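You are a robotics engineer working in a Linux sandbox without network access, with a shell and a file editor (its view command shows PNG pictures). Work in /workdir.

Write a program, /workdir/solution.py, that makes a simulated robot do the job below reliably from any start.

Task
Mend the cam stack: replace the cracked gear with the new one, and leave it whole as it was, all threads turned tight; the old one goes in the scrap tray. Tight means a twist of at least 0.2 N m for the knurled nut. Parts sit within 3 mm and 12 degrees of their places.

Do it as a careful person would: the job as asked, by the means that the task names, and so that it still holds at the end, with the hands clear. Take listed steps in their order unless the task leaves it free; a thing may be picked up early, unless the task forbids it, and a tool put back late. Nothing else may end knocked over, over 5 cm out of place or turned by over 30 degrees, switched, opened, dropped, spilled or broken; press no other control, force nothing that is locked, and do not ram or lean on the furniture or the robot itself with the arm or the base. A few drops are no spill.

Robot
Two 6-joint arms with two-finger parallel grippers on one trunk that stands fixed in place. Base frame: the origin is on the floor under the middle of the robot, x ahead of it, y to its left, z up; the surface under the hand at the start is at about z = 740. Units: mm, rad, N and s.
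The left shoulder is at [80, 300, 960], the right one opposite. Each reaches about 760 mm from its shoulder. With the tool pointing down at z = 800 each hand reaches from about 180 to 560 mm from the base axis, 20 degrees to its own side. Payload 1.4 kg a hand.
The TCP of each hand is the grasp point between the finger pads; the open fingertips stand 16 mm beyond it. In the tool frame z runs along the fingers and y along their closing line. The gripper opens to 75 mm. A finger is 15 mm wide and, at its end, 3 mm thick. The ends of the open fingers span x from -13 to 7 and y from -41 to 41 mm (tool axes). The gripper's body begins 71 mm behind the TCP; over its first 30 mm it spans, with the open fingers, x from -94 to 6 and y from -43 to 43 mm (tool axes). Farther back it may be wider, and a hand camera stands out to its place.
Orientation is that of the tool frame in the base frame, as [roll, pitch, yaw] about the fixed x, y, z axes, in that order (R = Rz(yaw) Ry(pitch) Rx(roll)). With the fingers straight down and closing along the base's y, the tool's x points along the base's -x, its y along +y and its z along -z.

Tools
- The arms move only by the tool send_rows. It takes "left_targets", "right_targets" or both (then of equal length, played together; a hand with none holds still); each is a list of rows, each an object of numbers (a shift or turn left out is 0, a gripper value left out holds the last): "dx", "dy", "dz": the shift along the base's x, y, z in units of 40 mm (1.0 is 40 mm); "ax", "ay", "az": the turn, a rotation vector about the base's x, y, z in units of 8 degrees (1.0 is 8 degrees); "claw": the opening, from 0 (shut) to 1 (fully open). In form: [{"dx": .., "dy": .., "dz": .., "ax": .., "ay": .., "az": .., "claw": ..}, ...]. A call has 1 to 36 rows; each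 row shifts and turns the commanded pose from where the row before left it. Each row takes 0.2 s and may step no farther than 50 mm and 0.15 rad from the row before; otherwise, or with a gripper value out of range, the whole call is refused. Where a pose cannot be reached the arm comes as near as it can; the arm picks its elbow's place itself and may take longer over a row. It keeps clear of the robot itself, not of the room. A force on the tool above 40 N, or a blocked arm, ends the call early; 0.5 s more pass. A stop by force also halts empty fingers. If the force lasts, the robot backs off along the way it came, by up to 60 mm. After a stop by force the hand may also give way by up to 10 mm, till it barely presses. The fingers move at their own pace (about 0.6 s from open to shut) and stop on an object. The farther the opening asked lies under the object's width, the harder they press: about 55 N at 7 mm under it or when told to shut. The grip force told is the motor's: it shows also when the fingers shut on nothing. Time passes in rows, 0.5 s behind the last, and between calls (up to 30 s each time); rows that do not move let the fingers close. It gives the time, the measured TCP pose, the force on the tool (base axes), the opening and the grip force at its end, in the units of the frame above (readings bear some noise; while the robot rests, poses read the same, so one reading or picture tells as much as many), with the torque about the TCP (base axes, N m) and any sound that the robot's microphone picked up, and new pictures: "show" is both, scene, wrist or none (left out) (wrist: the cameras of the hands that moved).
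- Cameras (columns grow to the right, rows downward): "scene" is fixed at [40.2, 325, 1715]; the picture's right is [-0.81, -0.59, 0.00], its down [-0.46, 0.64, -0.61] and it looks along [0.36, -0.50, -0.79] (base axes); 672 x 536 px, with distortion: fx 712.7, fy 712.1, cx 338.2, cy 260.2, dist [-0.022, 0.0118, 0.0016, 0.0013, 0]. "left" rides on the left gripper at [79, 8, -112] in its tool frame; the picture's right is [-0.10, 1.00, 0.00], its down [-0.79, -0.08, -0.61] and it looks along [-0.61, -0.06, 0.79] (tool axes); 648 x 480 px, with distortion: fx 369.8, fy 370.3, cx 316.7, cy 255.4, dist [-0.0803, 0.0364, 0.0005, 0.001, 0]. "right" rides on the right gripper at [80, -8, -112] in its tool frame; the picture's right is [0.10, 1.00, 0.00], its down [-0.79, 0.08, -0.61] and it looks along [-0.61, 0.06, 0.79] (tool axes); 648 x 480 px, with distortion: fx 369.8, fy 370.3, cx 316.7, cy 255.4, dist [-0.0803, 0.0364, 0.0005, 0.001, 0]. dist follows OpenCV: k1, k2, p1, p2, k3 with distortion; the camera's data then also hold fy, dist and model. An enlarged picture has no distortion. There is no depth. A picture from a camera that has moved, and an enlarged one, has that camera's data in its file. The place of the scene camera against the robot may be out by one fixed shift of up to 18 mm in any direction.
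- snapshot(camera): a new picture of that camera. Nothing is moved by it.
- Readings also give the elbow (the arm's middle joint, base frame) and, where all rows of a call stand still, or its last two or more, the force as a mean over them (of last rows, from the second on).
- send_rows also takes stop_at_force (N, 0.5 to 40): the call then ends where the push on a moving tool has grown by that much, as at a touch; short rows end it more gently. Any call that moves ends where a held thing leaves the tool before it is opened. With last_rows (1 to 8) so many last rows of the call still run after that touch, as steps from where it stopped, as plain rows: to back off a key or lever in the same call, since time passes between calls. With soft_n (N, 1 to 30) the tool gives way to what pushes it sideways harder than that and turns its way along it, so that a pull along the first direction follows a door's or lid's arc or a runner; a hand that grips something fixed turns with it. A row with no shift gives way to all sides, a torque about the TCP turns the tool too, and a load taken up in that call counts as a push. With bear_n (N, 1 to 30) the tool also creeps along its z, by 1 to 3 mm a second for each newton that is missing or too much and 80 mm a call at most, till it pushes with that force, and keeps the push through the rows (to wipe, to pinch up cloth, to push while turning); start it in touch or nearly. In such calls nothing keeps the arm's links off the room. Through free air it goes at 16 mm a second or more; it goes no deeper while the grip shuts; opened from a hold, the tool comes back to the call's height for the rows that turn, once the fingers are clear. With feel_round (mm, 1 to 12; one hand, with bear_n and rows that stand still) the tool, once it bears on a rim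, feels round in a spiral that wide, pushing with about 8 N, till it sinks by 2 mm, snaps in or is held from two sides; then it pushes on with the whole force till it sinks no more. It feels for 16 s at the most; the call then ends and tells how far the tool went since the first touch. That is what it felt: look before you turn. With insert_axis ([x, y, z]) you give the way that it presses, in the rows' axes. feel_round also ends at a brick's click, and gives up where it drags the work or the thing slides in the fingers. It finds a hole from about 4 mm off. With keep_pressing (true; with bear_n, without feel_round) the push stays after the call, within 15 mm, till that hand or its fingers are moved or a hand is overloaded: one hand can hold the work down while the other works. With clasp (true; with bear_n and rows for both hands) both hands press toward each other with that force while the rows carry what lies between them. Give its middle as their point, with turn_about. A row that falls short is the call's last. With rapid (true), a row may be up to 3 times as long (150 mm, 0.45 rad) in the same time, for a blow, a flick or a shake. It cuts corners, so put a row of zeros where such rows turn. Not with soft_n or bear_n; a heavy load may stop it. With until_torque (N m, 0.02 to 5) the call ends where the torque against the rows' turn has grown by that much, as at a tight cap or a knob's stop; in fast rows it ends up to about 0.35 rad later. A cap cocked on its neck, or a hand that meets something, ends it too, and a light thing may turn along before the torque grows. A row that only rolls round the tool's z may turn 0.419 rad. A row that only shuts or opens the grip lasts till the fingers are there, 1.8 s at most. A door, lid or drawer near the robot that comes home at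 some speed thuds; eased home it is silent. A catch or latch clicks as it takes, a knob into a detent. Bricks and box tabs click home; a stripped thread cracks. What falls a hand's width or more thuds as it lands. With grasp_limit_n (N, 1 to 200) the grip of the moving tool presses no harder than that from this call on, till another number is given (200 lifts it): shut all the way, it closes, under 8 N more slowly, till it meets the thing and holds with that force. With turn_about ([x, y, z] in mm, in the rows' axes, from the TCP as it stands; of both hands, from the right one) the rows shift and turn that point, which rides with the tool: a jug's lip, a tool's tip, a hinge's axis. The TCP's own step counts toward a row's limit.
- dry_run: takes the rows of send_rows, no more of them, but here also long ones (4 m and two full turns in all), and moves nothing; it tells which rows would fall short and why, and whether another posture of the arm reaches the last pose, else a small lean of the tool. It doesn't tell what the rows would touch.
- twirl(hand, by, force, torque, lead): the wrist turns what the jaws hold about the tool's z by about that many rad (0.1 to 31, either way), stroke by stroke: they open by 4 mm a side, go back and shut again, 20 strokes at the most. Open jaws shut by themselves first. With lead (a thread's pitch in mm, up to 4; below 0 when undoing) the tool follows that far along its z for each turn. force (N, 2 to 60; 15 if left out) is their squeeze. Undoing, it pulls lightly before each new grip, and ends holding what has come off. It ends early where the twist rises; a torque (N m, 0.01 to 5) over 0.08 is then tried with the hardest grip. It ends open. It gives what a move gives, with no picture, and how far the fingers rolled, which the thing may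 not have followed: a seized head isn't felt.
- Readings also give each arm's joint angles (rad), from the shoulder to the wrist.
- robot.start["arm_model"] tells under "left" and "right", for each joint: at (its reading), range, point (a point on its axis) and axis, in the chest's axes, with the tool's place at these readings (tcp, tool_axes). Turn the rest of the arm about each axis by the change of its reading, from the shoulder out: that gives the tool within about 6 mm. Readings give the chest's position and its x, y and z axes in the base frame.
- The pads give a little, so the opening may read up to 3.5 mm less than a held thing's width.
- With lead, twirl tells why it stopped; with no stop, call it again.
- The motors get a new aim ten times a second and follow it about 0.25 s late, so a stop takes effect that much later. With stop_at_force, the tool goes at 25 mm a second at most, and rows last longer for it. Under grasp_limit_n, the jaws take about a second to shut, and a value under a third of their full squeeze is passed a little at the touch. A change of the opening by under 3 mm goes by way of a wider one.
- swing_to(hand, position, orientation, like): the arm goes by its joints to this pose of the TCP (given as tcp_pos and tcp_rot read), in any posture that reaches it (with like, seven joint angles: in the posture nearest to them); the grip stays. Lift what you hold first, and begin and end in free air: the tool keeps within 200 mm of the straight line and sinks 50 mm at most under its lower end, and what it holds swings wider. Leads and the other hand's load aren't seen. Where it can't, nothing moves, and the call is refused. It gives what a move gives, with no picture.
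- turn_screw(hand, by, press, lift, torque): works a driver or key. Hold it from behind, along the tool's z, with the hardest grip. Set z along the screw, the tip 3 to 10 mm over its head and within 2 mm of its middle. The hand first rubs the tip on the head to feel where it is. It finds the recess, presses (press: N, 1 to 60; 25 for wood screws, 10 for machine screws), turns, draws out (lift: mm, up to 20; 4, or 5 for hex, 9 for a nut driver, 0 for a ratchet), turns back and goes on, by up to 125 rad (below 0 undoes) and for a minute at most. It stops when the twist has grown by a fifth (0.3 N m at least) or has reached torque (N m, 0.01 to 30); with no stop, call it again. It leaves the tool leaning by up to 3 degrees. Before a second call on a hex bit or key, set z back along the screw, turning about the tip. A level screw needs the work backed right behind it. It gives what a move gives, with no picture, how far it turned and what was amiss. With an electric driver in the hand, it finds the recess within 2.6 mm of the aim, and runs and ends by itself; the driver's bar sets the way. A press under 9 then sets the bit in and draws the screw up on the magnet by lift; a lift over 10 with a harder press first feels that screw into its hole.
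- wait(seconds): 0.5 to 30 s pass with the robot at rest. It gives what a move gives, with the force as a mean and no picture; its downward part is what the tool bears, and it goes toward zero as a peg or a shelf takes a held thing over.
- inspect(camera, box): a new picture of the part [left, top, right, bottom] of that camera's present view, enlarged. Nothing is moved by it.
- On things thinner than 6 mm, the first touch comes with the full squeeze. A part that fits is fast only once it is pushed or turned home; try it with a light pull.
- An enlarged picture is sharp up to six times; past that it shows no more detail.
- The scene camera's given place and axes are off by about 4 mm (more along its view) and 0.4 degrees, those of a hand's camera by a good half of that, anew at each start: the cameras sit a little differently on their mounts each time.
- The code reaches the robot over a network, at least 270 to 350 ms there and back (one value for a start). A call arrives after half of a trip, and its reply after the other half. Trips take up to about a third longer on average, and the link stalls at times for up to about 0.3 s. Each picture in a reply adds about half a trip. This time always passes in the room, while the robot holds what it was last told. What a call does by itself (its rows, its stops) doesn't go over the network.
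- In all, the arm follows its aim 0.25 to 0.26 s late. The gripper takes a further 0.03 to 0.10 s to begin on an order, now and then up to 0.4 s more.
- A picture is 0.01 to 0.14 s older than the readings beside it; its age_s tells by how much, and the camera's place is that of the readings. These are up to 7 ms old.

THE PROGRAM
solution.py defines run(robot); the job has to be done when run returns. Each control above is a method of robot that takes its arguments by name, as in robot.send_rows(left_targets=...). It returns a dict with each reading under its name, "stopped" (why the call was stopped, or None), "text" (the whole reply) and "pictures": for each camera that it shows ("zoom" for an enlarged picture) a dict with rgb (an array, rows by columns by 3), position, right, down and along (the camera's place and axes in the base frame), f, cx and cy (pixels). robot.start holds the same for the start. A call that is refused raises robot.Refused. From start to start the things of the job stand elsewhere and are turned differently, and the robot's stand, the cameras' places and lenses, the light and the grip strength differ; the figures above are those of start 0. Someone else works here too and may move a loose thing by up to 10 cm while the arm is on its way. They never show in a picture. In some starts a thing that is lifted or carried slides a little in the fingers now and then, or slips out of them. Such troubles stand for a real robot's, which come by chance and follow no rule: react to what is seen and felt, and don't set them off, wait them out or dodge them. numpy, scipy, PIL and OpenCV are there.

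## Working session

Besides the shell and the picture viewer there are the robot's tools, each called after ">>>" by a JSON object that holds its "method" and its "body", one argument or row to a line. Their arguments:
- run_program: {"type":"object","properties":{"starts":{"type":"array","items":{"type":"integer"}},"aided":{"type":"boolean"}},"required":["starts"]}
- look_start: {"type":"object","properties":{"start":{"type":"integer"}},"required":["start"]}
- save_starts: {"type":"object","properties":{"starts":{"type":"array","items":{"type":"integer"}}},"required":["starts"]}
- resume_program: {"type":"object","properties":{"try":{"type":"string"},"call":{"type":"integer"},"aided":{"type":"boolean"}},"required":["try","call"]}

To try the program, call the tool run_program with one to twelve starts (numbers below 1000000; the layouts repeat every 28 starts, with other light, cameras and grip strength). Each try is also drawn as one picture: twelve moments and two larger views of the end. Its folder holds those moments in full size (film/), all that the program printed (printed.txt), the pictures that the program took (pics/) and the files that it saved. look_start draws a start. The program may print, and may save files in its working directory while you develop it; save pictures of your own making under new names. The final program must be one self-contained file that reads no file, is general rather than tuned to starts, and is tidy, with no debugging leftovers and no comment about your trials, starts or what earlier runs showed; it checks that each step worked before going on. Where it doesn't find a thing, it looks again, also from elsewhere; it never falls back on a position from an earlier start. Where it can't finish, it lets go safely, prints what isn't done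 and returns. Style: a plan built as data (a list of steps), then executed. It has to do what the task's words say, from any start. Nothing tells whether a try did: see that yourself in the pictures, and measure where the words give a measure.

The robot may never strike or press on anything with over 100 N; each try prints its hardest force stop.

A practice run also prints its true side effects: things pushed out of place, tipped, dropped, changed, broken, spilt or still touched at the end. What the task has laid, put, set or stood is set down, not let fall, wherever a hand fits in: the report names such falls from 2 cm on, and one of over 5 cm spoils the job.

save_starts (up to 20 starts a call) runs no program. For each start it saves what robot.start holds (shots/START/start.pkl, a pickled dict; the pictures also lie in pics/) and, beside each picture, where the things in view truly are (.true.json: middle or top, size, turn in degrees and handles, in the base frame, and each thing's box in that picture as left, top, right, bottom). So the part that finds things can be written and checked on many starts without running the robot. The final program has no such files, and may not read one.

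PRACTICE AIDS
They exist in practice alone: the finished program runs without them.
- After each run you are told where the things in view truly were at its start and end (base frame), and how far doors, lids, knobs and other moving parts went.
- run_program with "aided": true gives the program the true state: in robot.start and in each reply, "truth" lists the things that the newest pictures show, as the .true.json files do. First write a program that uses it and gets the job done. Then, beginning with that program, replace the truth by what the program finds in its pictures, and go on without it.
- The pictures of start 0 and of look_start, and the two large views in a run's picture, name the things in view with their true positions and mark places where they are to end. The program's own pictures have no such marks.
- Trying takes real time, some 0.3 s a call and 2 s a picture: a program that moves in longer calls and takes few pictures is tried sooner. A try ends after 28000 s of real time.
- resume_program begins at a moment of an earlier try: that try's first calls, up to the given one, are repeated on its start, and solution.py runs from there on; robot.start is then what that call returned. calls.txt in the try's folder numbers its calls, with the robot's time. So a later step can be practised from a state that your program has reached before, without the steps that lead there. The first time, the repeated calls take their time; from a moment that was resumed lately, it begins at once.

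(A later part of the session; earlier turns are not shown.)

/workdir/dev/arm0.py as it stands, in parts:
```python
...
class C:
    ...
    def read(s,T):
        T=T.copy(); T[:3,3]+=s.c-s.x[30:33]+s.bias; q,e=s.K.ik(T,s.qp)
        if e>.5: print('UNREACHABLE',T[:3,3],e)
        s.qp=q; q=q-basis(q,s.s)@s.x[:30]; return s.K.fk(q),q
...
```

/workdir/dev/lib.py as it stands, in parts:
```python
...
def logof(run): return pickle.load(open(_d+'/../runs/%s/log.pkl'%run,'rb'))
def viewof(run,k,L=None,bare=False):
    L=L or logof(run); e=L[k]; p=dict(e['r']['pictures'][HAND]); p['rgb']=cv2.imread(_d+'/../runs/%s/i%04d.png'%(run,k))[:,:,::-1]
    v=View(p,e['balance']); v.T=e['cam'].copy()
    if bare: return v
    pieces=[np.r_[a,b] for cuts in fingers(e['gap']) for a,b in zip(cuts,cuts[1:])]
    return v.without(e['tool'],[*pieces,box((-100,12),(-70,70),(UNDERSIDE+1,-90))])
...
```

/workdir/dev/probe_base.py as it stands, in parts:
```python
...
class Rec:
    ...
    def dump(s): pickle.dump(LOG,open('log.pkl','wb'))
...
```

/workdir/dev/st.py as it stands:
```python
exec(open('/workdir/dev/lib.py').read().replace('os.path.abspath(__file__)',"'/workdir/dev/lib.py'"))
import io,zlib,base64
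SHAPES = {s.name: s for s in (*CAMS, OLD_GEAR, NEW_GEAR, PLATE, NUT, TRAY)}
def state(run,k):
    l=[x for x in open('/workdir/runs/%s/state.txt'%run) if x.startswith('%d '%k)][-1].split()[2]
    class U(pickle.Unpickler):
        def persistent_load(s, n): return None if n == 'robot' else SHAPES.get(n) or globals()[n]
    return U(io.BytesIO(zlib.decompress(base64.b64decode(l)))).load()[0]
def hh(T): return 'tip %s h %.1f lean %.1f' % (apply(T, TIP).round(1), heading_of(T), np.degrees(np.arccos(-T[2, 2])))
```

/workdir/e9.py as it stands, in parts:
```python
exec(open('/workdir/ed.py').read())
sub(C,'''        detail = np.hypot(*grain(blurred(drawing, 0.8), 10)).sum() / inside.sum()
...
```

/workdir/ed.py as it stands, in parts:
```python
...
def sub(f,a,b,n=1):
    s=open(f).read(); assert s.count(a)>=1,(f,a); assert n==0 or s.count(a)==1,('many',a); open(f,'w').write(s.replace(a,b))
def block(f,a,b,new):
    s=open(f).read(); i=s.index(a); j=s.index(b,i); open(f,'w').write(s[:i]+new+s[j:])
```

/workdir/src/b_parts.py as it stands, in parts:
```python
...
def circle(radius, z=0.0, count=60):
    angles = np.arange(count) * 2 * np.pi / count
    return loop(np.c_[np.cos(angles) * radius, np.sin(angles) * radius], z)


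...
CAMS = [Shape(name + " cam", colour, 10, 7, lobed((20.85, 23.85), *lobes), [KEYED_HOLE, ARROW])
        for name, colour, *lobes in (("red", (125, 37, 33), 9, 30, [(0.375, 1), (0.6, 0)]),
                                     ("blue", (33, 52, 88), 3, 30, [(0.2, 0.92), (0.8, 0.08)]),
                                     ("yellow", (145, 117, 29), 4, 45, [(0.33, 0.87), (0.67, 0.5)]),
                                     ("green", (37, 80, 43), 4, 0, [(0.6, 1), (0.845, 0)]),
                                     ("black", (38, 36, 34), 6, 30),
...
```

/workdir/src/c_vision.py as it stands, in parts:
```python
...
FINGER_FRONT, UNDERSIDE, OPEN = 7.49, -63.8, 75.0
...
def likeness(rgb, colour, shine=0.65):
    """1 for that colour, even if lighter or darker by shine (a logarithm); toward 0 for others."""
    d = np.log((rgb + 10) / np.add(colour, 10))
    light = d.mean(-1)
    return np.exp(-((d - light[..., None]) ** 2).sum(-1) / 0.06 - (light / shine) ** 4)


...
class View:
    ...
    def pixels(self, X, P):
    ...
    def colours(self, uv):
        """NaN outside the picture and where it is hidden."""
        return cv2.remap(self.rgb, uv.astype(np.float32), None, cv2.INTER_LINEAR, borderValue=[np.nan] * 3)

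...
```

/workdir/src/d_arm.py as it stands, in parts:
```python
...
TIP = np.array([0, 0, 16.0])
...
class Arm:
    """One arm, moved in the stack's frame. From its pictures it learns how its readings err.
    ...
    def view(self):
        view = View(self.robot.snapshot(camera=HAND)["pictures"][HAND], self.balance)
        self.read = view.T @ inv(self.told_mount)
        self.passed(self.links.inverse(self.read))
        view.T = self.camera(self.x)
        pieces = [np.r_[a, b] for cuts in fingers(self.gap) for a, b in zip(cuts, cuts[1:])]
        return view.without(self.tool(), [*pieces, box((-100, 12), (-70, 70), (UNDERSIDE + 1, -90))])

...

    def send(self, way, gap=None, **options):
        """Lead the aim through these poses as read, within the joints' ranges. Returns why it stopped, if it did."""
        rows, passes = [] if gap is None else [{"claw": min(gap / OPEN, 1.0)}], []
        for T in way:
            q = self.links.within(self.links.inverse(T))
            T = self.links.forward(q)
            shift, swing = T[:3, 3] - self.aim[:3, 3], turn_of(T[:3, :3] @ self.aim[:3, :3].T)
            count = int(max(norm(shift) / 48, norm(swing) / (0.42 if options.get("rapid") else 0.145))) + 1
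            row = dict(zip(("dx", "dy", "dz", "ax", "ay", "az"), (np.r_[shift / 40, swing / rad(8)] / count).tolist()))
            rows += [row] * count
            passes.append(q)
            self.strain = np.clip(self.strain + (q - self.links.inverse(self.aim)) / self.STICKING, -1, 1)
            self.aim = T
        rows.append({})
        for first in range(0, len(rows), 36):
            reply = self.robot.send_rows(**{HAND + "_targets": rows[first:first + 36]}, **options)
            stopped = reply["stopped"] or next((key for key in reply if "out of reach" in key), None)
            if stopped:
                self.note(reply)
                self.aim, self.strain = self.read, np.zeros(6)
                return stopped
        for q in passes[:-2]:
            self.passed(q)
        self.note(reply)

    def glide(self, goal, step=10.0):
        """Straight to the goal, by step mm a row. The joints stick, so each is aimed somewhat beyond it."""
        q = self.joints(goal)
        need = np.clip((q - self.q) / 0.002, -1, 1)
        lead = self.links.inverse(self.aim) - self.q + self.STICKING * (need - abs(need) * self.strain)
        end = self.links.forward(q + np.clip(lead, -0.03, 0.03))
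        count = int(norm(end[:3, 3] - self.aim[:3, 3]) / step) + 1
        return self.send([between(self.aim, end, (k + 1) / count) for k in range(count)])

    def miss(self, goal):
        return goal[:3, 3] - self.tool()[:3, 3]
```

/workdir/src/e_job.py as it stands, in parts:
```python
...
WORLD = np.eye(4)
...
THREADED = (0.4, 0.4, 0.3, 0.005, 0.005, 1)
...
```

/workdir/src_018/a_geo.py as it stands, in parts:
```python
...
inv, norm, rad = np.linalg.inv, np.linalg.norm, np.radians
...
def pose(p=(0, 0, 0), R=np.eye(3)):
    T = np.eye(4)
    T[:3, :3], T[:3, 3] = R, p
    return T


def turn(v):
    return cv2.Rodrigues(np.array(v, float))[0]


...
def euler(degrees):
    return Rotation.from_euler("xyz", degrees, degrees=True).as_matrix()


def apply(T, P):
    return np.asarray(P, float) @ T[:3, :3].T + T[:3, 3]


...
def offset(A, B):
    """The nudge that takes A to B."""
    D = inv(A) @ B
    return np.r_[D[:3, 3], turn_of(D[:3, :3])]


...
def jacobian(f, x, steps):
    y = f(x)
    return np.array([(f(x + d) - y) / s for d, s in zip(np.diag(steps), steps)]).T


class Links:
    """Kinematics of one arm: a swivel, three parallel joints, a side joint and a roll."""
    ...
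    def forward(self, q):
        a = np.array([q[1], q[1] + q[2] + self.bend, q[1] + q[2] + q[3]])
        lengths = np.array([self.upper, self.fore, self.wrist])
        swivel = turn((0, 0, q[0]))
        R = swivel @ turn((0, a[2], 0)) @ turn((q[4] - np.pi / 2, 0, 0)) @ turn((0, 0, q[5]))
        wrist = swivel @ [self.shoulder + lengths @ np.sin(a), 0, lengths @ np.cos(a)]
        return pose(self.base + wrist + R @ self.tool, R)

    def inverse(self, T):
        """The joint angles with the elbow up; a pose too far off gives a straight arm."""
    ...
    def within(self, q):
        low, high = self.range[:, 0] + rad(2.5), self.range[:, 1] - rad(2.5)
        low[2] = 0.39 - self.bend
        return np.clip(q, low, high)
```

```bash
cd /workdir && cat > t40.py <<'E'
import re,glob,sys,numpy as np
np.set_printoptions(precision=2,suppress=True,linewidth=200)
rows=[]
pat=re.compile(r'^\s+(\d+) t\d+ send n(\d+) (.*?)-> tip \[(.*?)\] h (\S+) lean (\S+) lead \[(.*?)\] gap (\S+)')
H={'cam':10,'plate':8,'gear':16,'nut':15}
for f in sorted(glob.glob('runs/%s_start*/out.txt'%sys.argv[1])):
    ls=open(f).read().split('\n'); step=''
    prev=None; n=0
    for i,l in enumerate(ls):
        if l.startswith('==='): step=l[4:].split('  call')[0]
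        if ' look' in l: n=0
        m=pat.match(l)
        if not m: continue
        tip=np.array(m[4].split(),float); lead=np.array(m[7].split(),float)
        if 'claw 0' in m[3] and prev and not any(s in step for s in('unscrew','tighten','straighten')):
            top=None; moved=0
            for l2 in ls[i+2:i+7]:
                if pat.match(l2): break
                mm=re.search(r'tip moved \[(.*?)\]',l2)
                if mm: moved+=float(mm[1].split()[2])
                mm=re.search(r'^     (\w.*?) (thr|rest|climb) spot \S+ n \d+ share \S+ \[(.*?)\]',l2)
                if mm: top=float(mm[3].split()[2]); name=mm[1]; kind=mm[2]
            if top:
                rows.append((f[5:16],step,name,kind,n,top-prev[0][2],tip-prev[0],moved,top-tip[2]-moved,prev[1],float(m[8])))
        prev=(tip,lead); n+=1
for r in rows:
    if len(sys.argv)>2: print(*r[:5],'before %.1f shift %s corr %.1f depth %.1f lead %s gap %.1f'%r[5:])
for kind in ('thr','rest'):
  for nm in ('cam','plate','gear','nut'):
    R=[r for r in rows if r[3]==kind and nm in r[2]]
    if not R: continue
    b=np.array([r[5] for r in R]); s=np.array([r[6] for r in R]); c=np.array([r[7] for r in R]); d=np.array([r[8] for r in R]); ld=np.array([r[9] for r in R])
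    print(kind,nm,len(R),'before %.1f+-%.1f'%(b.mean(),b.std()),'shift',s.mean(0),s.std(0),'corr %.1f+-%.1f'%(c.mean(),c.std()),'depth %.1f+-%.1f'%(d.mean(),d.std()),np.percentile(d,[0,5,95,100]),'lead z %.1f+-%.1f'%(ld[:,2].mean(),ld[:,2].std()),'slope',np.polyfit(ld[:,2],s[:,2],1),'r %.2f'%np.corrcoef(ld[:,2],s[:,2])[0,1],'moves %.1f'%np.mean([r[4] for r in R]))
E
python3 t40.py 022; python3 t40.py 022 v | awk '{for(i=1;i<=NF;i++) if($i=="depth"){d=$(i+1)}; if (d>8||d<3) print}' | head -50
```

```text
thr cam 73 before 5.7+-0.8 shift [ 0.05  0.03 -0.44] [0.71 0.54 1.63] corr -0.0+-0.3 depth 6.1+-1.7 [ 1.9   3.46  8.84 10.9 ] lead z -1.0+-3.6 slope [ 0.34 -0.08] r 0.74 moves 2.4
thr plate 13 before 4.4+-0.8 shift [ 0.04 -0.23 -0.4 ] [0.54 0.33 1.31] corr 0.1+-0.3 depth 4.7+-1.4 [1.6  2.56 6.36 6.6 ] lead z 0.3+-4.0 slope [ 0.27 -0.48] r 0.83 moves 2.5
rest cam 61 before 5.6+-0.6 shift [-0.36 -0.08 -0.36] [0.92 0.47 1.04] corr 0.3+-0.3 depth 5.7+-1.0 [3.8 4.  7.7 8.2] lead z -1.2+-2.7 slope [ 0.22 -0.08] r 0.58 moves 1.8
rest plate 10 before 4.7+-0.5 shift [-0.76  0.   -0.55] [0.8  0.48 0.81] corr 0.0+-0.1 depth 5.3+-0.7 [3.4  4.03 6.   6.  ] lead z -1.0+-2.8 slope [ 0.21 -0.35] r 0.73 moves 1.8
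rest gear 16 before 5.1+-3.6 shift [-0.09 -0.11 -0.66] [1.02 0.39 1.3 ] corr -0.1+-0.4 depth 5.9+-3.8 [-2.   -1.77 10.52 12.1 ] lead z -2.4+-2.9 slope [ 0.24 -0.08] r 0.55 moves 3.4
rest nut 11 before 9.1+-0.8 shift [-0.14  0.06 -0.33] [0.73 0.67 0.85] corr 0.0+-0.1 depth 9.4+-1.2 [ 7.6   7.75 11.3  11.7 ] lead z -1.7+-3.1 slope [ 0.13 -0.11] r 0.47 moves 1.7
022_start57 22 put the nut on knurled nut rest 2 before 9.8 shift [0.9 0.2 0.7] corr -0.1 depth 9.2 lead [4.4 0.7 3.9] gap 24.5
022_start58 9 set cam 4 aside green cam thr 1 before 5.8 shift [-1.   0.  -2.8] corr 0.0 depth 8.6 lead [-0.5 -0.9 -3.3] gap 44.8
022_start58 11 set cam 2 aside blue cam thr 4 before 4.6 shift [ 0.8 -0.2  2. ] corr 0.7 depth 1.9 lead [ 2.6 -0.5  4.3] gap 44.5
022_start58 14 fit the new gear new gear rest 5 before 1.6 shift [-0.3  0.1 -0.7] corr -0.2 depth 2.5 lead [-0.7 -1.2  2.7] gap 50.4
022_start58 22 put the nut on knurled nut rest 1 before 7.7 shift [-0.6 -1.1 -1.3] corr 0.2 depth 8.8 lead [-2.  -2.9 -3.2] gap 24.6
022_start60 11 set cam 2 aside blue cam thr 1 before 7.0 shift [ 0.2 -0.3 -1.8] corr 0.0 depth 8.8 lead [ 1.2 -3.8 -2.9] gap 44.9
022_start60 16 fit cam 2 blue cam rest 1 before 6.4 shift [-1.1 -1.3 -1.9] corr 0.2 depth 8.1 lead [-2.1  0.2 -3.5] gap 45.2
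022_start63 6 set the pressure plate aside pressure plate thr 3 before 3.1 shift [1.5 0.  1.4] corr 0.1 depth 1.6 lead [2.3 0.4 5.4] gap 32.4
022_start63 14 fit the new gear new gear rest 2 before 7.2 shift [ 0.3  0.1 -0.6] corr -0.4 depth 8.2 lead [-1.8  1.6 -1.5] gap 50.2
022_start63 22 put the nut on knurled nut rest 1 before 8.7 shift [-0.9  0.9 -1.4] corr 0.1 depth 10.0 lead [-4.9  1.9 -1. ] gap 24.9
022_start64 9 set cam 4 aside green cam thr 1 before 5.6 shift [-0.5  0.8 -3.2] corr 0.0 depth 8.8 lead [-1.8  1.3 -6.4] gap 44.9
022_start64 10 set cam 3 aside yellow cam thr 1 before 5.7 shift [-0.5  0.3 -3.9] corr -0.4 depth 10.0 lead [-0.4 -0.6 -6.7] gap 45.9
022_start64 14 fit the new gear new gear rest 2 before 6.9 shift [-1.6 -0.2 -2.8] corr 0.0 depth 9.7 lead [-2.6  0.9 -7. ] gap 50.9
022_start64 22 put the nut on knurled nut rest 3 before 9.2 shift [-0.2  0.   0.8] corr 0.2 depth 8.2 lead [ 1.3  0.7 -1.9] gap 24.3
022_start64 22 put the nut on knurled nut rest 2 before 10.0 shift [-0.8 -0.2 -1.6] corr -0.1 depth 11.7 lead [-2.7 -0.4 -3.9] gap 24.7
022_start65 9 set cam 4 aside green cam thr 1 before 4.9 shift [-1.3 -0.4 -3.8] corr -0.2 depth 8.9 lead [-2.6  0.2 -3.9] gap 44.4
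022_start65 22 put the nut on knurled nut rest 2 before 9.8 shift [ 1.3  1.2 -0.2] corr 0.0 depth 10.0 lead [ 2.3 -0.3 -0.7] gap 24.5
022_start68 15 fit cam 1 red cam rest 1 before 6.3 shift [-1.9 -0.5 -1.9] corr 0.0 depth 8.2 lead [-0.8  1.2 -2.3] gap 46.7
022_start68 22 put the nut on knurled nut rest 2 before 9.5 shift [ 0.   0.  -0.2] corr 0.0 depth 9.7 lead [ 1.8  1.8 -1.4] gap 25.1
022_start69 9 set cam 4 aside green cam thr 1 before 5.7 shift [ 0.1 -0.2 -2.6] corr -0.2 depth 8.5 lead [-2.8  0.6 -5.6] gap 44.9
022_start69 22 put the nut on knurled nut rest 1 before 9.7 shift [-0.4  0.8 -0.1] corr 0.1 depth 9.7 lead [-0.2 -3.2 -7.3] gap 24.5
022_start73 11 set cam 2 aside blue cam thr 1 before 6.7 shift [-0.4  0.5 -4.1] corr -0.1 depth 10.9 lead [ 1.5  2.8 -5.1] gap 46.2
022_start73 14 fit the new gear new gear rest 5 before 11.7 shift [ 2.7 -0.2 -0.8] corr 0.4 depth 12.1 lead [ 2.4 -1.3 -1.7] gap 50.9
022_start73 22 put the nut on knurled nut rest 1 before 9.8 shift [-1.  -0.1 -1.1] corr 0.0 depth 10.9 lead [ 0.9 -0.2 -3. ] gap 24.6
022_start76 14 fit the new gear new gear rest 5 before 6.6 shift [-0.6 -1.  -3.3] corr -0.1 depth 10.0 lead [-1.9  0.4 -5.5] gap 50.6
022_start77 8 set cam 5 aside black cam thr 1 before 6.0 shift [-0.1  0.  -2.4] corr 0.1 depth 8.3 lead [-2.5  1.3 -1.5] gap 44.9
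022_start78 9 set cam 4 aside green cam thr 1 before 5.3 shift [-0.5 -0.3 -4.3] corr -0.1 depth 9.7 lead [-2.9 -0.7 -5.8] gap 46.0
022_start78 14 fit the new gear new gear rest 5 before 2.0 shift [-1.2 -0.3 -0.4] corr 0.0 depth 2.4 lead [-1.7 -1.8 -2.8] gap 51.1
022_start78 14 fit the new gear new gear rest 5 before -4.2 shift [-0.6 -0.5 -2.3] corr -0.2 depth -1.7 lead [-0.8 -3.9 -1.8] gap 50.8
022_start78 14 fit the new gear new gear rest 5 before -0.5 shift [0.5 0.  2.4] corr -0.9 depth -2.0 lead [-0.4 -0.7  1.9] gap 50.6
rest nut 11 before 9.1+-0.8 shift [-0.14  0.06 -0.33] [0.73 0.67 0.85] corr 0.0+-0.1 depth 9.4+-1.2 [ 7.6   7.75 11.3  11.7 ] lead z -1.7+-3.1 slope [ 0.13 -0.11] r 0.47 moves 1.7
```

```bash
cd /workdir && cat > t41.py <<'E'
exec(open('dev/st.py').read())
import sys
data=[]
for d in sorted(glob.glob('runs/022_start*')):
    run=d[5:]; L=logof(run); lk=Links(L[0]['r'],'right')
    rd=lambda r: pose(r['right_tcp_pos'],euler(np.degrees(r['right_tcp_rot'])))
    aim=read=rd(L[0]['r']); strain=np.zeros(6); bias=np.zeros(6)
    for e in L[1:]:
        if e['name']!='send_rows' or 'right_targets' not in e['kw']: continue
        rows=e['kw']['right_targets']; qa0=lk.inverse(aim); q0=lk.inverse(read); s0=strain.copy(); read0=read; qa=qa0
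        for r in rows:
            aim=pose(aim[:3,3]+40*np.array([r.get(a,0) for a in('dx','dy','dz')]),turn(rad(8)*np.array([r.get(a,0) for a in('ax','ay','az')]))@aim[:3,:3])
            q=lk.inverse(aim); strain=np.clip(strain+(q-qa)/Arm.STICKING,-1,1); qa=q
        read=rd(e['r'])
        if e['r']['stopped']: aim=read; strain=np.zeros(6)
        if len(rows)==2 and 'claw' in rows[0]:
            J=jacobian(lambda q: apply(lk.forward(q),TIP),q0,np.ones(6)*1e-4)
            data.append((run,rows[0]['claw'],e['r']['right_finger_gap'],qa0-q0,s0,lk.inverse(read)-q0,J))
pickle.dump(data,open('/tmp/close.pkl','wb'))
for name,sel in (('close cam',lambda d:d[1]==0 and d[2]>40),('open',lambda d:d[1]>0)):
    D=[d for d in data if sel(d)]
    lead,st,dq,J=(np.array([d[k] for d in D]) for k in (3,4,5,6))
    print(name,len(D))
    for j in range(6):
        A=np.c_[lead[:,j],st[:,j]*Arm.STICKING[j],np.ones(len(D))/1000]; c=np.linalg.lstsq(A,dq[:,j],rcond=None)[0]
        print(j,'lead sd %.1f dq sd %.2f res %.2f'%(lead[:,j].std()*1e3,dq[:,j].std()*1e3,(dq[:,j]-A@c).std()*1e3),c)
    a,b,y=(np.einsum('nij,nj->ni',J,v) for v in (lead,st*Arm.STICKING,dq))
    for j in range(3):
        A=np.c_[a[:,j],b[:,j],np.ones(len(D))]; c=np.linalg.lstsq(A,y[:,j],rcond=None)[0]
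        print('xyz'[j],'lead %.1f strain %.1f diff %.1f+-%.1f shift %.2f res %.2f'%(a[:,j].std(),b[:,j].std(),(a-b)[:,j].mean(),(a-b)[:,j].std(),y[:,j].std(),(y[:,j]-A@c).std()),c)
E
python3 t41.py
```

```text
close cam 162
0 lead sd 4.4 dq sd 1.32 res 1.17 [ 0.11  0.27 -0.19]
1 lead sd 10.4 dq sd 4.07 res 2.99 [ 0.06  0.41 -0.39]
2 lead sd 15.5 dq sd 6.06 res 5.13 [ 0.1   0.93 -0.09]
3 lead sd 10.8 dq sd 5.86 res 5.43 [ 0.13  0.81 -0.71]
4 lead sd 5.1 dq sd 2.74 res 2.26 [ 0.18  0.43 -0.59]
5 lead sd 6.1 dq sd 2.89 res 2.25 [ 0.1   0.55 -0.41]
x lead 1.9 strain 1.2 diff 0.5+-1.5 shift 0.88 res 0.71 [0.1  0.32 0.06]
y lead 1.8 strain 0.7 diff 0.2+-1.7 shift 0.56 res 0.53 [0.03 0.19 0.01]
z lead 3.2 strain 2.3 diff -0.4+-1.8 shift 1.38 res 0.98 [ 0.18  0.19 -0.01]
open 345
0 lead sd 3.9 dq sd 1.32 res 1.28 [ 0.06  0.12 -0.05]
1 lead sd 10.8 dq sd 3.05 res 2.67 [ 0.06  0.16 -0.06]
2 lead sd 15.2 dq sd 5.20 res 4.68 [ 0.1   0.55 -0.17]
3 lead sd 11.9 dq sd 6.06 res 5.33 [0.2  0.67 0.26]
4 lead sd 5.9 dq sd 3.28 res 3.11 [ 0.17  0.05 -0.45]
5 lead sd 18.5 dq sd 8.94 res 5.21 [ 0.39  0.14 -0.48]
x lead 1.9 strain 0.9 diff 0.3+-1.8 shift 1.12 res 1.01 [ 0.27 -0.15 -0.13]
y lead 1.7 strain 0.5 diff -0.0+-1.6 shift 0.80 res 0.79 [ 0.07  0.02 -0.01]
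z lead 3.0 strain 2.1 diff -0.5+-2.0 shift 0.93 res 0.85 [ 0.11  0.04 -0.16]
```

```bash
cd /workdir && cat > t42.py <<'E'
exec(open('dev/st.py').read())
from scipy.optimize import linear_sum_assignment
def wall_votes(view, seat):
    ring = circle(22, seat - 6)
    eye = view.eye(WORLD)[:2]
    rgb = view.colours(view.pixels(WORLD, ring[None, ring[:, :2] @ eye > 15 * norm(eye)]))
    return [np.nansum(likeness(rgb, cam.colour, 1.2)) for cam in CAMS]
for d in sorted(glob.glob('runs/02[012]_start*')+glob.glob('runs/018_start*')):
    run=d[5:]; L=logof(run)
    ks=[k for k,e in enumerate(L) if e.get('measures') and e['measures'][0][0]=='knurled nut' and e['measures'][0][2]==THREADED][:4]
    if len(ks)<4: continue
    V=sum(np.array([wall_votes(viewof(run,k,L),s) for s in range(800,851,10)]) for k in ks)
    print(run,ks,linear_sum_assignment(-V)[1],np.diag(V).round(0),(V-np.diag(np.diag(V))).max(1).round(0))
E
python3 t42.py; grep -h -a "slipped\|sticks\|does not\|not on its\|meets\|nowhere" runs/0*/out.txt | sort | uniq -c | sort -rn | head -20
```

```text
018_start29 [4, 7, 10, 13] [0 1 2 3 4 5] [ 8. 11. 11. 25. 23. 23.] [ 6.  9.  9.  9. 13.  3.]
018_start30 [4, 7, 10, 13] [0 1 2 3 4 5] [11. 13. 15. 31. 33. 27.] [ 7. 13.  6.  6. 14.  3.]
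018_start32 [4, 7, 10, 13] [0 1 2 3 4 5] [ 9. 12. 12. 31. 34. 18.] [ 4. 15.  8.  4. 13.  3.]
018_start33 [4, 7, 10, 13] [0 1 2 3 4 5] [ 8. 10. 12. 23. 24. 22.] [ 6. 10.  8.  8.  9.  3.]
018_start35 [4, 7, 10, 13] [0 1 2 3 4 5] [ 7.  7.  7. 21. 25. 20.] [ 5. 12. 10. 10. 10.  3.]
018_start36 [4, 7, 10, 13] [0 1 2 3 4 5] [11. 12. 15. 29. 31. 33.] [ 9. 12.  6.  8. 11.  3.]
018_start39 [4, 7, 10, 13] [0 1 2 3 4 5] [10.  9. 13. 28. 31. 25.] [ 5. 15.  9.  8. 14.  3.]
018_start43 [4, 7, 10, 13] [0 1 2 3 4 5] [12. 12. 14. 29. 31. 28.] [ 7. 12.  6.  6. 13.  3.]
018_start46 [4, 7, 10, 13] [0 1 2 3 4 5] [ 8. 10. 10. 25. 25. 18.] [ 4. 10.  7.  9. 12.  2.]
018_start48 [4, 7, 10, 13] [0 1 2 3 4 5] [ 9.  9. 14. 22. 31. 24.] [ 5. 14.  6.  7. 10.  3.]
018_start50 [4, 7, 10, 13] [0 1 2 3 4 5] [ 9. 12. 14. 31. 33. 27.] [ 5. 12.  6.  6. 15.  3.]
018_start55 [4, 7, 10, 13] [0 1 2 3 4 5] [11. 13. 16. 30. 32. 35.] [ 8. 13.  6.  7. 12.  3.]
022_start57 [5, 8, 11, 14] [0 1 2 3 4 5] [12. 14. 14. 31. 32. 31.] [ 7. 11.  7.  7. 14.  3.]
022_start58 [5, 8, 11, 14] [0 1 2 3 4 5] [ 6.  5.  7. 21. 20. 25.] [ 5. 11.  8. 12.  9.  4.]
022_start60 [5, 8, 11, 14] [0 1 2 3 4 5] [ 7.  8.  9. 25. 27. 20.] [ 4. 12.  8.  9.  9.  3.]
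022_start63 [5, 8, 11, 14] [0 1 2 3 4 5] [ 6.  8.  8. 21. 25. 18.] [ 5. 12.  8. 10. 10.  3.]
022_start64 [5, 8, 11, 14] [0 1 2 3 4 5] [ 9. 12. 12. 32. 34. 22.] [ 6. 13.  6.  6. 13.  3.]
022_start65 [5, 8, 11, 14] [0 1 2 3 4 5] [ 6.  8. 10. 19. 24. 22.] [ 5. 11.  9.  9.  7.  3.]
022_start68 [5, 8, 11, 14] [0 1 2 3 4 5] [ 9. 10. 13. 27. 30. 27.] [ 5. 15.  6.  7. 14.  3.]
022_start69 [5, 8, 11, 14] [0 1 2 3 4 5] [11. 12. 15. 31. 32. 25.] [ 6. 15.  6.  7. 15.  3.]
022_start73 [5, 8, 11, 14] [0 1 2 3 4 5] [ 9.  8. 13. 25. 33. 24.] [ 6. 16.  5.  6. 11.  3.]
022_start76 [5, 8, 11, 14] [0 1 2 3 4 5] [10. 10. 13. 20. 27. 30.] [ 8. 12.  7.  8.  7.  3.]
022_start77 [5, 8, 11, 14] [0 1 2 3 4 5] [11. 14. 14. 35. 34. 23.] [ 5. 14.  7.  4. 14.  3.]
022_start78 [5, 8, 11, 14] [0 1 2 3 4 5] [ 5.  6.  6. 18. 22. 18.] [ 4. 12.  8.  9. 12.  3.]
     11 find the scrap tray: the scrap tray is nowhere to be seen
      5 set cam 4 aside: the red cam is nowhere to be seen
      5 set cam 2 aside: the blue cam meets something
      5 set cam 1 aside: the red cam meets something
      5 let go: the red cam meets something
      5 let go: the blue cam meets something
      4 set the nut aside: the knurled nut is nowhere to be seen
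      1 set the nut aside: the knurled nut slipped from the fingers
      1 set cam 5 aside: the black cam is nowhere to be seen
      1 put the nut on: the knurled nut slipped from the fingers
      1 <run_path>.Trouble: the knurled nut slipped from the fingers
      1     raise Trouble(f"the {part.shape.name} slipped from the fingers")
```

```bash
cd /workdir && cat > t43.py <<'E'
exec(open('dev/st.py').read())
import sys
for d in sorted(sum((glob.glob('runs/%s_start*'%a) for a in sys.argv[1:]),[])):
    run=d[5:]
    try: L=logof(run)
    except Exception: continue
    last={}
    for k,e in enumerate(L):
        t=e['r'].get('truth') or []
        tcp=e['r'].get('right_tcp_pos')
        for x in t:
            if x['name'] in ('pattern cam',): continue
            key=x['name']; 
            c=x.get('centre',x.get('top'))
            if c is None or sum(y['name']==key for y in t)>1: continue
            c=np.array(c,float)
            if key in last and norm(c-last[key][1])>8 and c[2]<765 and last[key][1][2]<765: print(run,key,last[key][0],k,last[key][1],c)
            last[key]=(k,c)
E
python3 t43.py 016 017 018 022; python3 - <<'E'
exec(open('/workdir/dev/st.py').read())
L=logof('022_start77'); print([(x['name'],x.get('centre',x.get('top'))) for x in L[0]['r']['truth']])
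E
```

```text
016_start3 brush cartridge 1 12 [549. 240. 750.] [549. 185. 750.]
016_start5 brush cartridge 1 2 [549. 240. 750.] [549. 185. 750.]
016_start5 brush cartridge 208 209 [549. 185. 750.] [549. 240. 750.]
017_start18 thick washer 1 11 [419.  93. 744.] [474.  93. 744.]
017_start2 brush cartridge 1 2 [549. 240. 750.] [549. 185. 750.]
018_start32 brush cartridge 1 5 [549. 240. 750.] [549. 185. 750.]
018_start32 brush cartridge 24 25 [549. 185. 750.] [549. 240. 750.]
018_start32 brush cartridge 38 39 [549. 240. 750.] [549. 185. 750.]
018_start32 brush cartridge 44 45 [549. 185. 750.] [549. 240. 750.]
018_start32 brush cartridge 58 59 [549. 240. 750.] [549. 185. 750.]
018_start32 brush cartridge 64 65 [549. 185. 750.] [549. 240. 750.]
018_start32 brush cartridge 78 79 [549. 240. 750.] [549. 185. 750.]
018_start32 brush cartridge 84 85 [549. 185. 750.] [549. 240. 750.]
018_start32 brush cartridge 98 99 [549. 240. 750.] [549. 185. 750.]
018_start32 brush cartridge 104 105 [549. 185. 750.] [549. 240. 750.]
018_start33 brush cartridge 1 2 [549. 240. 750.] [549. 185. 750.]
018_start33 thick washer 11 79 [419. 193. 744.] [474. 193. 744.]
018_start33 brush cartridge 101 102 [549. 185. 750.] [549. 240. 750.]
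018_start33 brush cartridge 105 111 [549. 240. 750.] [549. 185. 750.]
018_start33 brush cartridge 154 155 [549. 185. 750.] [549. 240. 750.]
018_start33 brush cartridge 164 165 [549. 240. 750.] [549. 185. 750.]
018_start33 cracked gear 237 238 [535.  91. 759.] [531.  88. 752.]
018_start33 brush cartridge 365 366 [549. 185. 750.] [549. 240. 750.]
018_start33 brush cartridge 375 376 [549. 240. 750.] [549. 185. 750.]
018_start33 brush cartridge 432 433 [549. 185. 750.] [549. 240. 750.]
018_start33 brush cartridge 433 440 [549. 240. 750.] [549. 185. 750.]
018_start33 brush cartridge 460 461 [549. 185. 750.] [549. 240. 750.]
018_start33 brush cartridge 461 471 [549. 240. 750.] [549. 185. 750.]
018_start33 brush cartridge 580 582 [549. 185. 750.] [549. 240. 750.]
018_start35 brush cartridge 1 2 [549. 240. 750.] [549. 185. 750.]
018_start35 brush cartridge 24 25 [549. 185. 750.] [549. 240. 750.]
018_start35 brush cartridge 38 39 [549. 240. 750.] [549. 185. 750.]
018_start35 brush cartridge 44 45 [549. 185. 750.] [549. 240. 750.]
018_start35 brush cartridge 58 59 [549. 240. 750.] [549. 185. 750.]
018_start35 brush cartridge 64 65 [549. 185. 750.] [549. 240. 750.]
018_start35 brush cartridge 78 79 [549. 240. 750.] [549. 185. 750.]
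018_start35 brush cartridge 84 85 [549. 185. 750.] [549. 240. 750.]
018_start35 brush cartridge 98 99 [549. 240. 750.] [549. 185. 750.]
018_start35 brush cartridge 104 105 [549. 185. 750.] [549. 240. 750.]
018_start43 thick washer 152 154 [469.  93. 744.] [524.  93. 744.]
018_start43 thick washer 159 167 [524.  93. 744.] [469.  93. 744.]
018_start43 thick washer 408 409 [469.  93. 744.] [524.  93. 744.]
018_start43 thick washer 416 433 [524.  93. 744.] [469.  93. 744.]
018_start46 thick washer 1 11 [419.  93. 744.] [474.  93. 744.]
018_start46 thick washer 14 24 [474.  93. 744.] [419.  93. 744.]
018_start46 thick washer 30 97 [419.  93. 744.] [474.  93. 744.]
018_start46 thick washer 97 98 [474.  93. 744.] [419.  93. 744.]
018_start46 thick washer 130 140 [419.  93. 744.] [474.  93. 744.]
018_start46 thick washer 140 147 [474.  93. 744.] [419.  93. 744.]
018_start46 thick washer 273 275 [419.  93. 744.] [474.  93. 744.]
018_start46 thick washer 305 393 [474.  93. 744.] [419.  93. 744.]
018_start50 thick washer 1 11 [419.  93. 744.] [474.  93. 744.]
018_start50 thick washer 18 85 [474.  93. 744.] [419.  93. 744.]
018_start55 new gear 234 235 [417.  -6. 748.] [513. -29. 748.]
022_start58 brush cartridge 0 3 [549. 240. 750.] [549. 185. 750.]
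022_start58 thick washer 15 19 [474. 193. 744.] [419. 193. 744.]
022_start58 thumb nut 0 95 [549. 300. 747.] [549. 360. 747.]
022_start58 thick washer 266 493 [419. 193. 744.] [474. 193. 744.]
022_start60 brush cartridge 103 104 [549. 185. 750.] [549. 240. 750.]
022_start60 brush cartridge 113 114 [549. 240. 750.] [549. 185. 750.]
022_start60 brush cartridge 164 165 [549. 185. 750.] [549. 240. 750.]
022_start60 brush cartridge 174 175 [549. 240. 750.] [549. 185. 750.]
022_start60 brush cartridge 217 218 [549. 185. 750.] [549. 240. 750.]
022_start60 brush cartridge 226 227 [549. 240. 750.] [549. 185. 750.]
022_start60 brush cartridge 294 295 [549. 185. 750.] [549. 240. 750.]
022_start60 brush cartridge 302 303 [549. 240. 750.] [549. 185. 750.]
022_start60 brush cartridge 385 386 [549. 185. 750.] [549. 240. 750.]
022_start60 brush cartridge 391 392 [549. 240. 750.] [549. 185. 750.]
022_start60 brush cartridge 440 441 [549. 185. 750.] [549. 240. 750.]
022_start60 brush cartridge 441 448 [549. 240. 750.] [549. 185. 750.]
022_start60 brush cartridge 461 462 [549. 185. 750.] [549. 240. 750.]
022_start60 brush cartridge 463 471 [549. 240. 750.] [549. 185. 750.]
022_start60 brush cartridge 580 581 [549. 185. 750.] [549. 240. 750.]
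022_start63 brush cartridge 0 3 [549. 240. 750.] [549. 185. 750.]
022_start63 thumb nut 0 85 [549. 300. 747.] [549. 360. 747.]
022_start64 brush cartridge 0 3 [549. 240. 750.] [549. 185. 750.]
022_start64 thumb nut 0 120 [549. 300. 747.] [549. 360. 747.]
022_start64 new gear 254 255 [420. 129. 748.] [475.  87. 748.]
022_start65 brush cartridge 0 3 [549. 240. 750.] [549. 185. 750.]
022_start65 thumb nut 0 84 [549. 300. 747.] [549. 360. 747.]
022_start68 brush cartridge 0 6 [549. 240. 750.] [549. 185. 750.]
022_start69 brush cartridge 0 3 [549. 240. 750.] [549. 185. 750.]
022_start69 thumb nut 0 81 [549. 300. 747.] [549. 360. 747.]
022_start73 brush cartridge 0 3 [549. 240. 750.] [549. 185. 750.]
022_start73 thick washer 15 22 [474. 193. 744.] [419. 193. 744.]
022_start73 thick washer 31 38 [419. 193. 744.] [474. 193. 744.]
022_start73 thumb nut 0 97 [549. 300. 747.] [549. 360. 747.]
022_start73 thick washer 243 275 [474. 193. 744.] [419. 193. 744.]
022_start73 thick washer 283 305 [419. 193. 744.] [474. 193. 744.]
022_start76 thumb nut 0 1 [549. 300. 747.] [549. 360. 747.]
022_start77 brush cartridge 0 3 [549. 240. 750.] [549. 185. 750.]
022_start77 thumb nut 0 80 [549. 300. 747.] [549. 360. 747.]
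022_start78 thick washer 2 16 [419.  93. 744.] [474.  93. 744.]
022_start78 thick washer 16 86 [474.  93. 744.] [419.  93. 744.]
022_start78 thick washer 127 140 [419.  93. 744.] [474.  93. 744.]
022_start78 thick washer 144 160 [474.  93. 744.] [419.  93. 744.]
022_start78 thick washer 160 240 [419.  93. 744.] [474.  93. 744.]
[('new gear', [449.0, 26.0, 748.0]), ('pattern cam', [464.0, -80.0, 795.0]), ('pattern cam', [464.0, -81.0, 805.0]), ('pattern cam', [464.0, -80.0, 815.0]), ('pattern cam', [464.0, -80.0, 825.0]), ('pattern cam', [464.0, -80.0, 835.0]), ('pattern cam', [464.0, -81.0, 845.0]), ('pressure plate', [464.0, -80.0, 854.0]), ('knurled nut', [464.0, -80.0, 865.0]), ('cracked gear', [464.0, -80.0, 782.0]), ('scrap', [570.0, 69.0, 744.0]), ('top end bell', [449.0, 300.0, 764.0]), ('thick washer', [419.0, 193.0, 744.0]), ('thick washer', [474.0, 193.0, 744.0]), ('thumb nut', [549.0, 300.0, 747.0]), ('brush cartridge', [549.0, 240.0, 750.0])]
```

```bash
cd /workdir && cat ed.py && rm -rf src_022 && cp -r src src_022 && python3 - <<'E'
exec(open('/workdir/ed.py').read())
# arm: way may hold openings; shut; Cartesian limit of the lead
block(D,'    def send(self, way','            q = self.links.within(self.links.inverse(T))','''    def send(self, way, **options):
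        """Lead the aim along a way of poses as read and of openings. Returns why it stopped, if it did."""
        rows, passes = [], []
        for T in way:
            if np.isscalar(T):
                rows.append({"claw": min(T / OPEN, 1.0)})
                continue
''')
sub(D,'''        end = self.links.forward(q + np.clip(lead, -0.03, 0.03))
''','''        beyond = offset(self.links.forward(q), self.links.forward(q + lead))
        end = self.links.forward(q + lead / max(1, norm(beyond[:3]) / 16, norm(beyond[3:]) / 0.05))
''')
sub(D,'''    def miss(self, goal):''','''    def shut(self, force):
        """Let the strain off the joints first, or the jolt of the grip would shift the hand."""
        q = (self.links.inverse(self.aim) - self.STICKING * self.strain + self.q) / 2
        return self.send([self.links.forward(q), 0], grasp_limit_n=force)

    def miss(self, goal):''')
E
grep -n "send(" src/e_job.py; sed -n '/def send/,/def glide/p' src/d_arm.py
```

```text
B,C,D,J,A='src/b_parts.py','src/c_vision.py','src/d_arm.py','src/e_job.py','src/a_geo.py'
def sub(f,a,b,n=1):
    s=open(f).read(); assert s.count(a)>=1,(f,a); assert n==0 or s.count(a)==1,('many',a); open(f,'w').write(s.replace(a,b))
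def block(f,a,b,new):
    s=open(f).read(); i=s.index(a); j=s.index(b,i); open(f,'w').write(s[:i]+new+s[j:])
288:        self.check(arm.send(way + [arm.links.forward(q) for q in np.linspace(*ends, count + 1)[1:]]))
290:            self.check(arm.send([], gap))
304:        self.check(self.arm.send([], part.opening))
349:        self.check(arm.send([], 0, grasp_limit_n=SQUEEZE))
387:        self.check(arm.send([], 0, grasp_limit_n=SQUEEZE))
534:            self.check(arm.send([arm.reading(grasp(h, 3)) for h in headings], nut.opening, rapid=True))
540:        self.check(arm.send([], 0, grasp_limit_n=force))
549:        return arm.send([arm.reading(hand_at((0, 0, height + PITCH * (h - first) / 360), h, lean)) for h in headings], **options)
656:                if arm.twist > TIGHT and not arm.send([]) and arm.twist > TIGHT:
657:                    return self.check(arm.send([], nut.opening))
677:            self.check(arm.send([], 0, grasp_limit_n=SQUEEZE))
678:            self.check(arm.send([arm.reading(flat(0, 0, 0, -share * yaw_of(fit.X)) @ arm.tool()) for share in (0.4, 0.8, 1.15)]))
679:            self.check(arm.send([], cam.opening))
690:            self.arm.send([], 68)
    def send(self, way, **options):
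        """Lead the aim along a way of poses as read and of openings. Returns why it stopped, if it did."""
        rows, passes = [], []
        for T in way:
            if np.isscalar(T):
                rows.append({"claw": min(T / OPEN, 1.0)})
                continue
            q = self.links.within(self.links.inverse(T))
            T = self.links.forward(q)
            shift, swing = T[:3, 3] - self.aim[:3, 3], turn_of(T[:3, :3] @ self.aim[:3, :3].T)
            count = int(max(norm(shift) / 48, norm(swing) / (0.42 if options.get("rapid") else 0.145))) + 1
            row = dict(zip(("dx", "dy", "dz", "ax", "ay", "az"), (np.r_[shift / 40, swing / rad(8)] / count).tolist()))
            rows += [row] * count
            passes.append(q)
            self.strain = np.clip(self.strain + (q - self.links.inverse(self.aim)) / self.STICKING, -1, 1)
            self.aim = T
        rows.append({})
        for first in range(0, len(rows), 36):
            reply = self.robot.send_rows(**{HAND + "_targets": rows[first:first + 36]}, **options)
            stopped = reply["stopped"] or next((key for key in reply if "out of reach" in key), None)
            if stopped:
                self.note(reply)
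                self.aim, self.strain = self.read, np.zeros(6)
                return stopped
        for q in passes[:-2]:
            self.passed(q)
        self.note(reply)

    def glide(self, goal, step=10.0):
```

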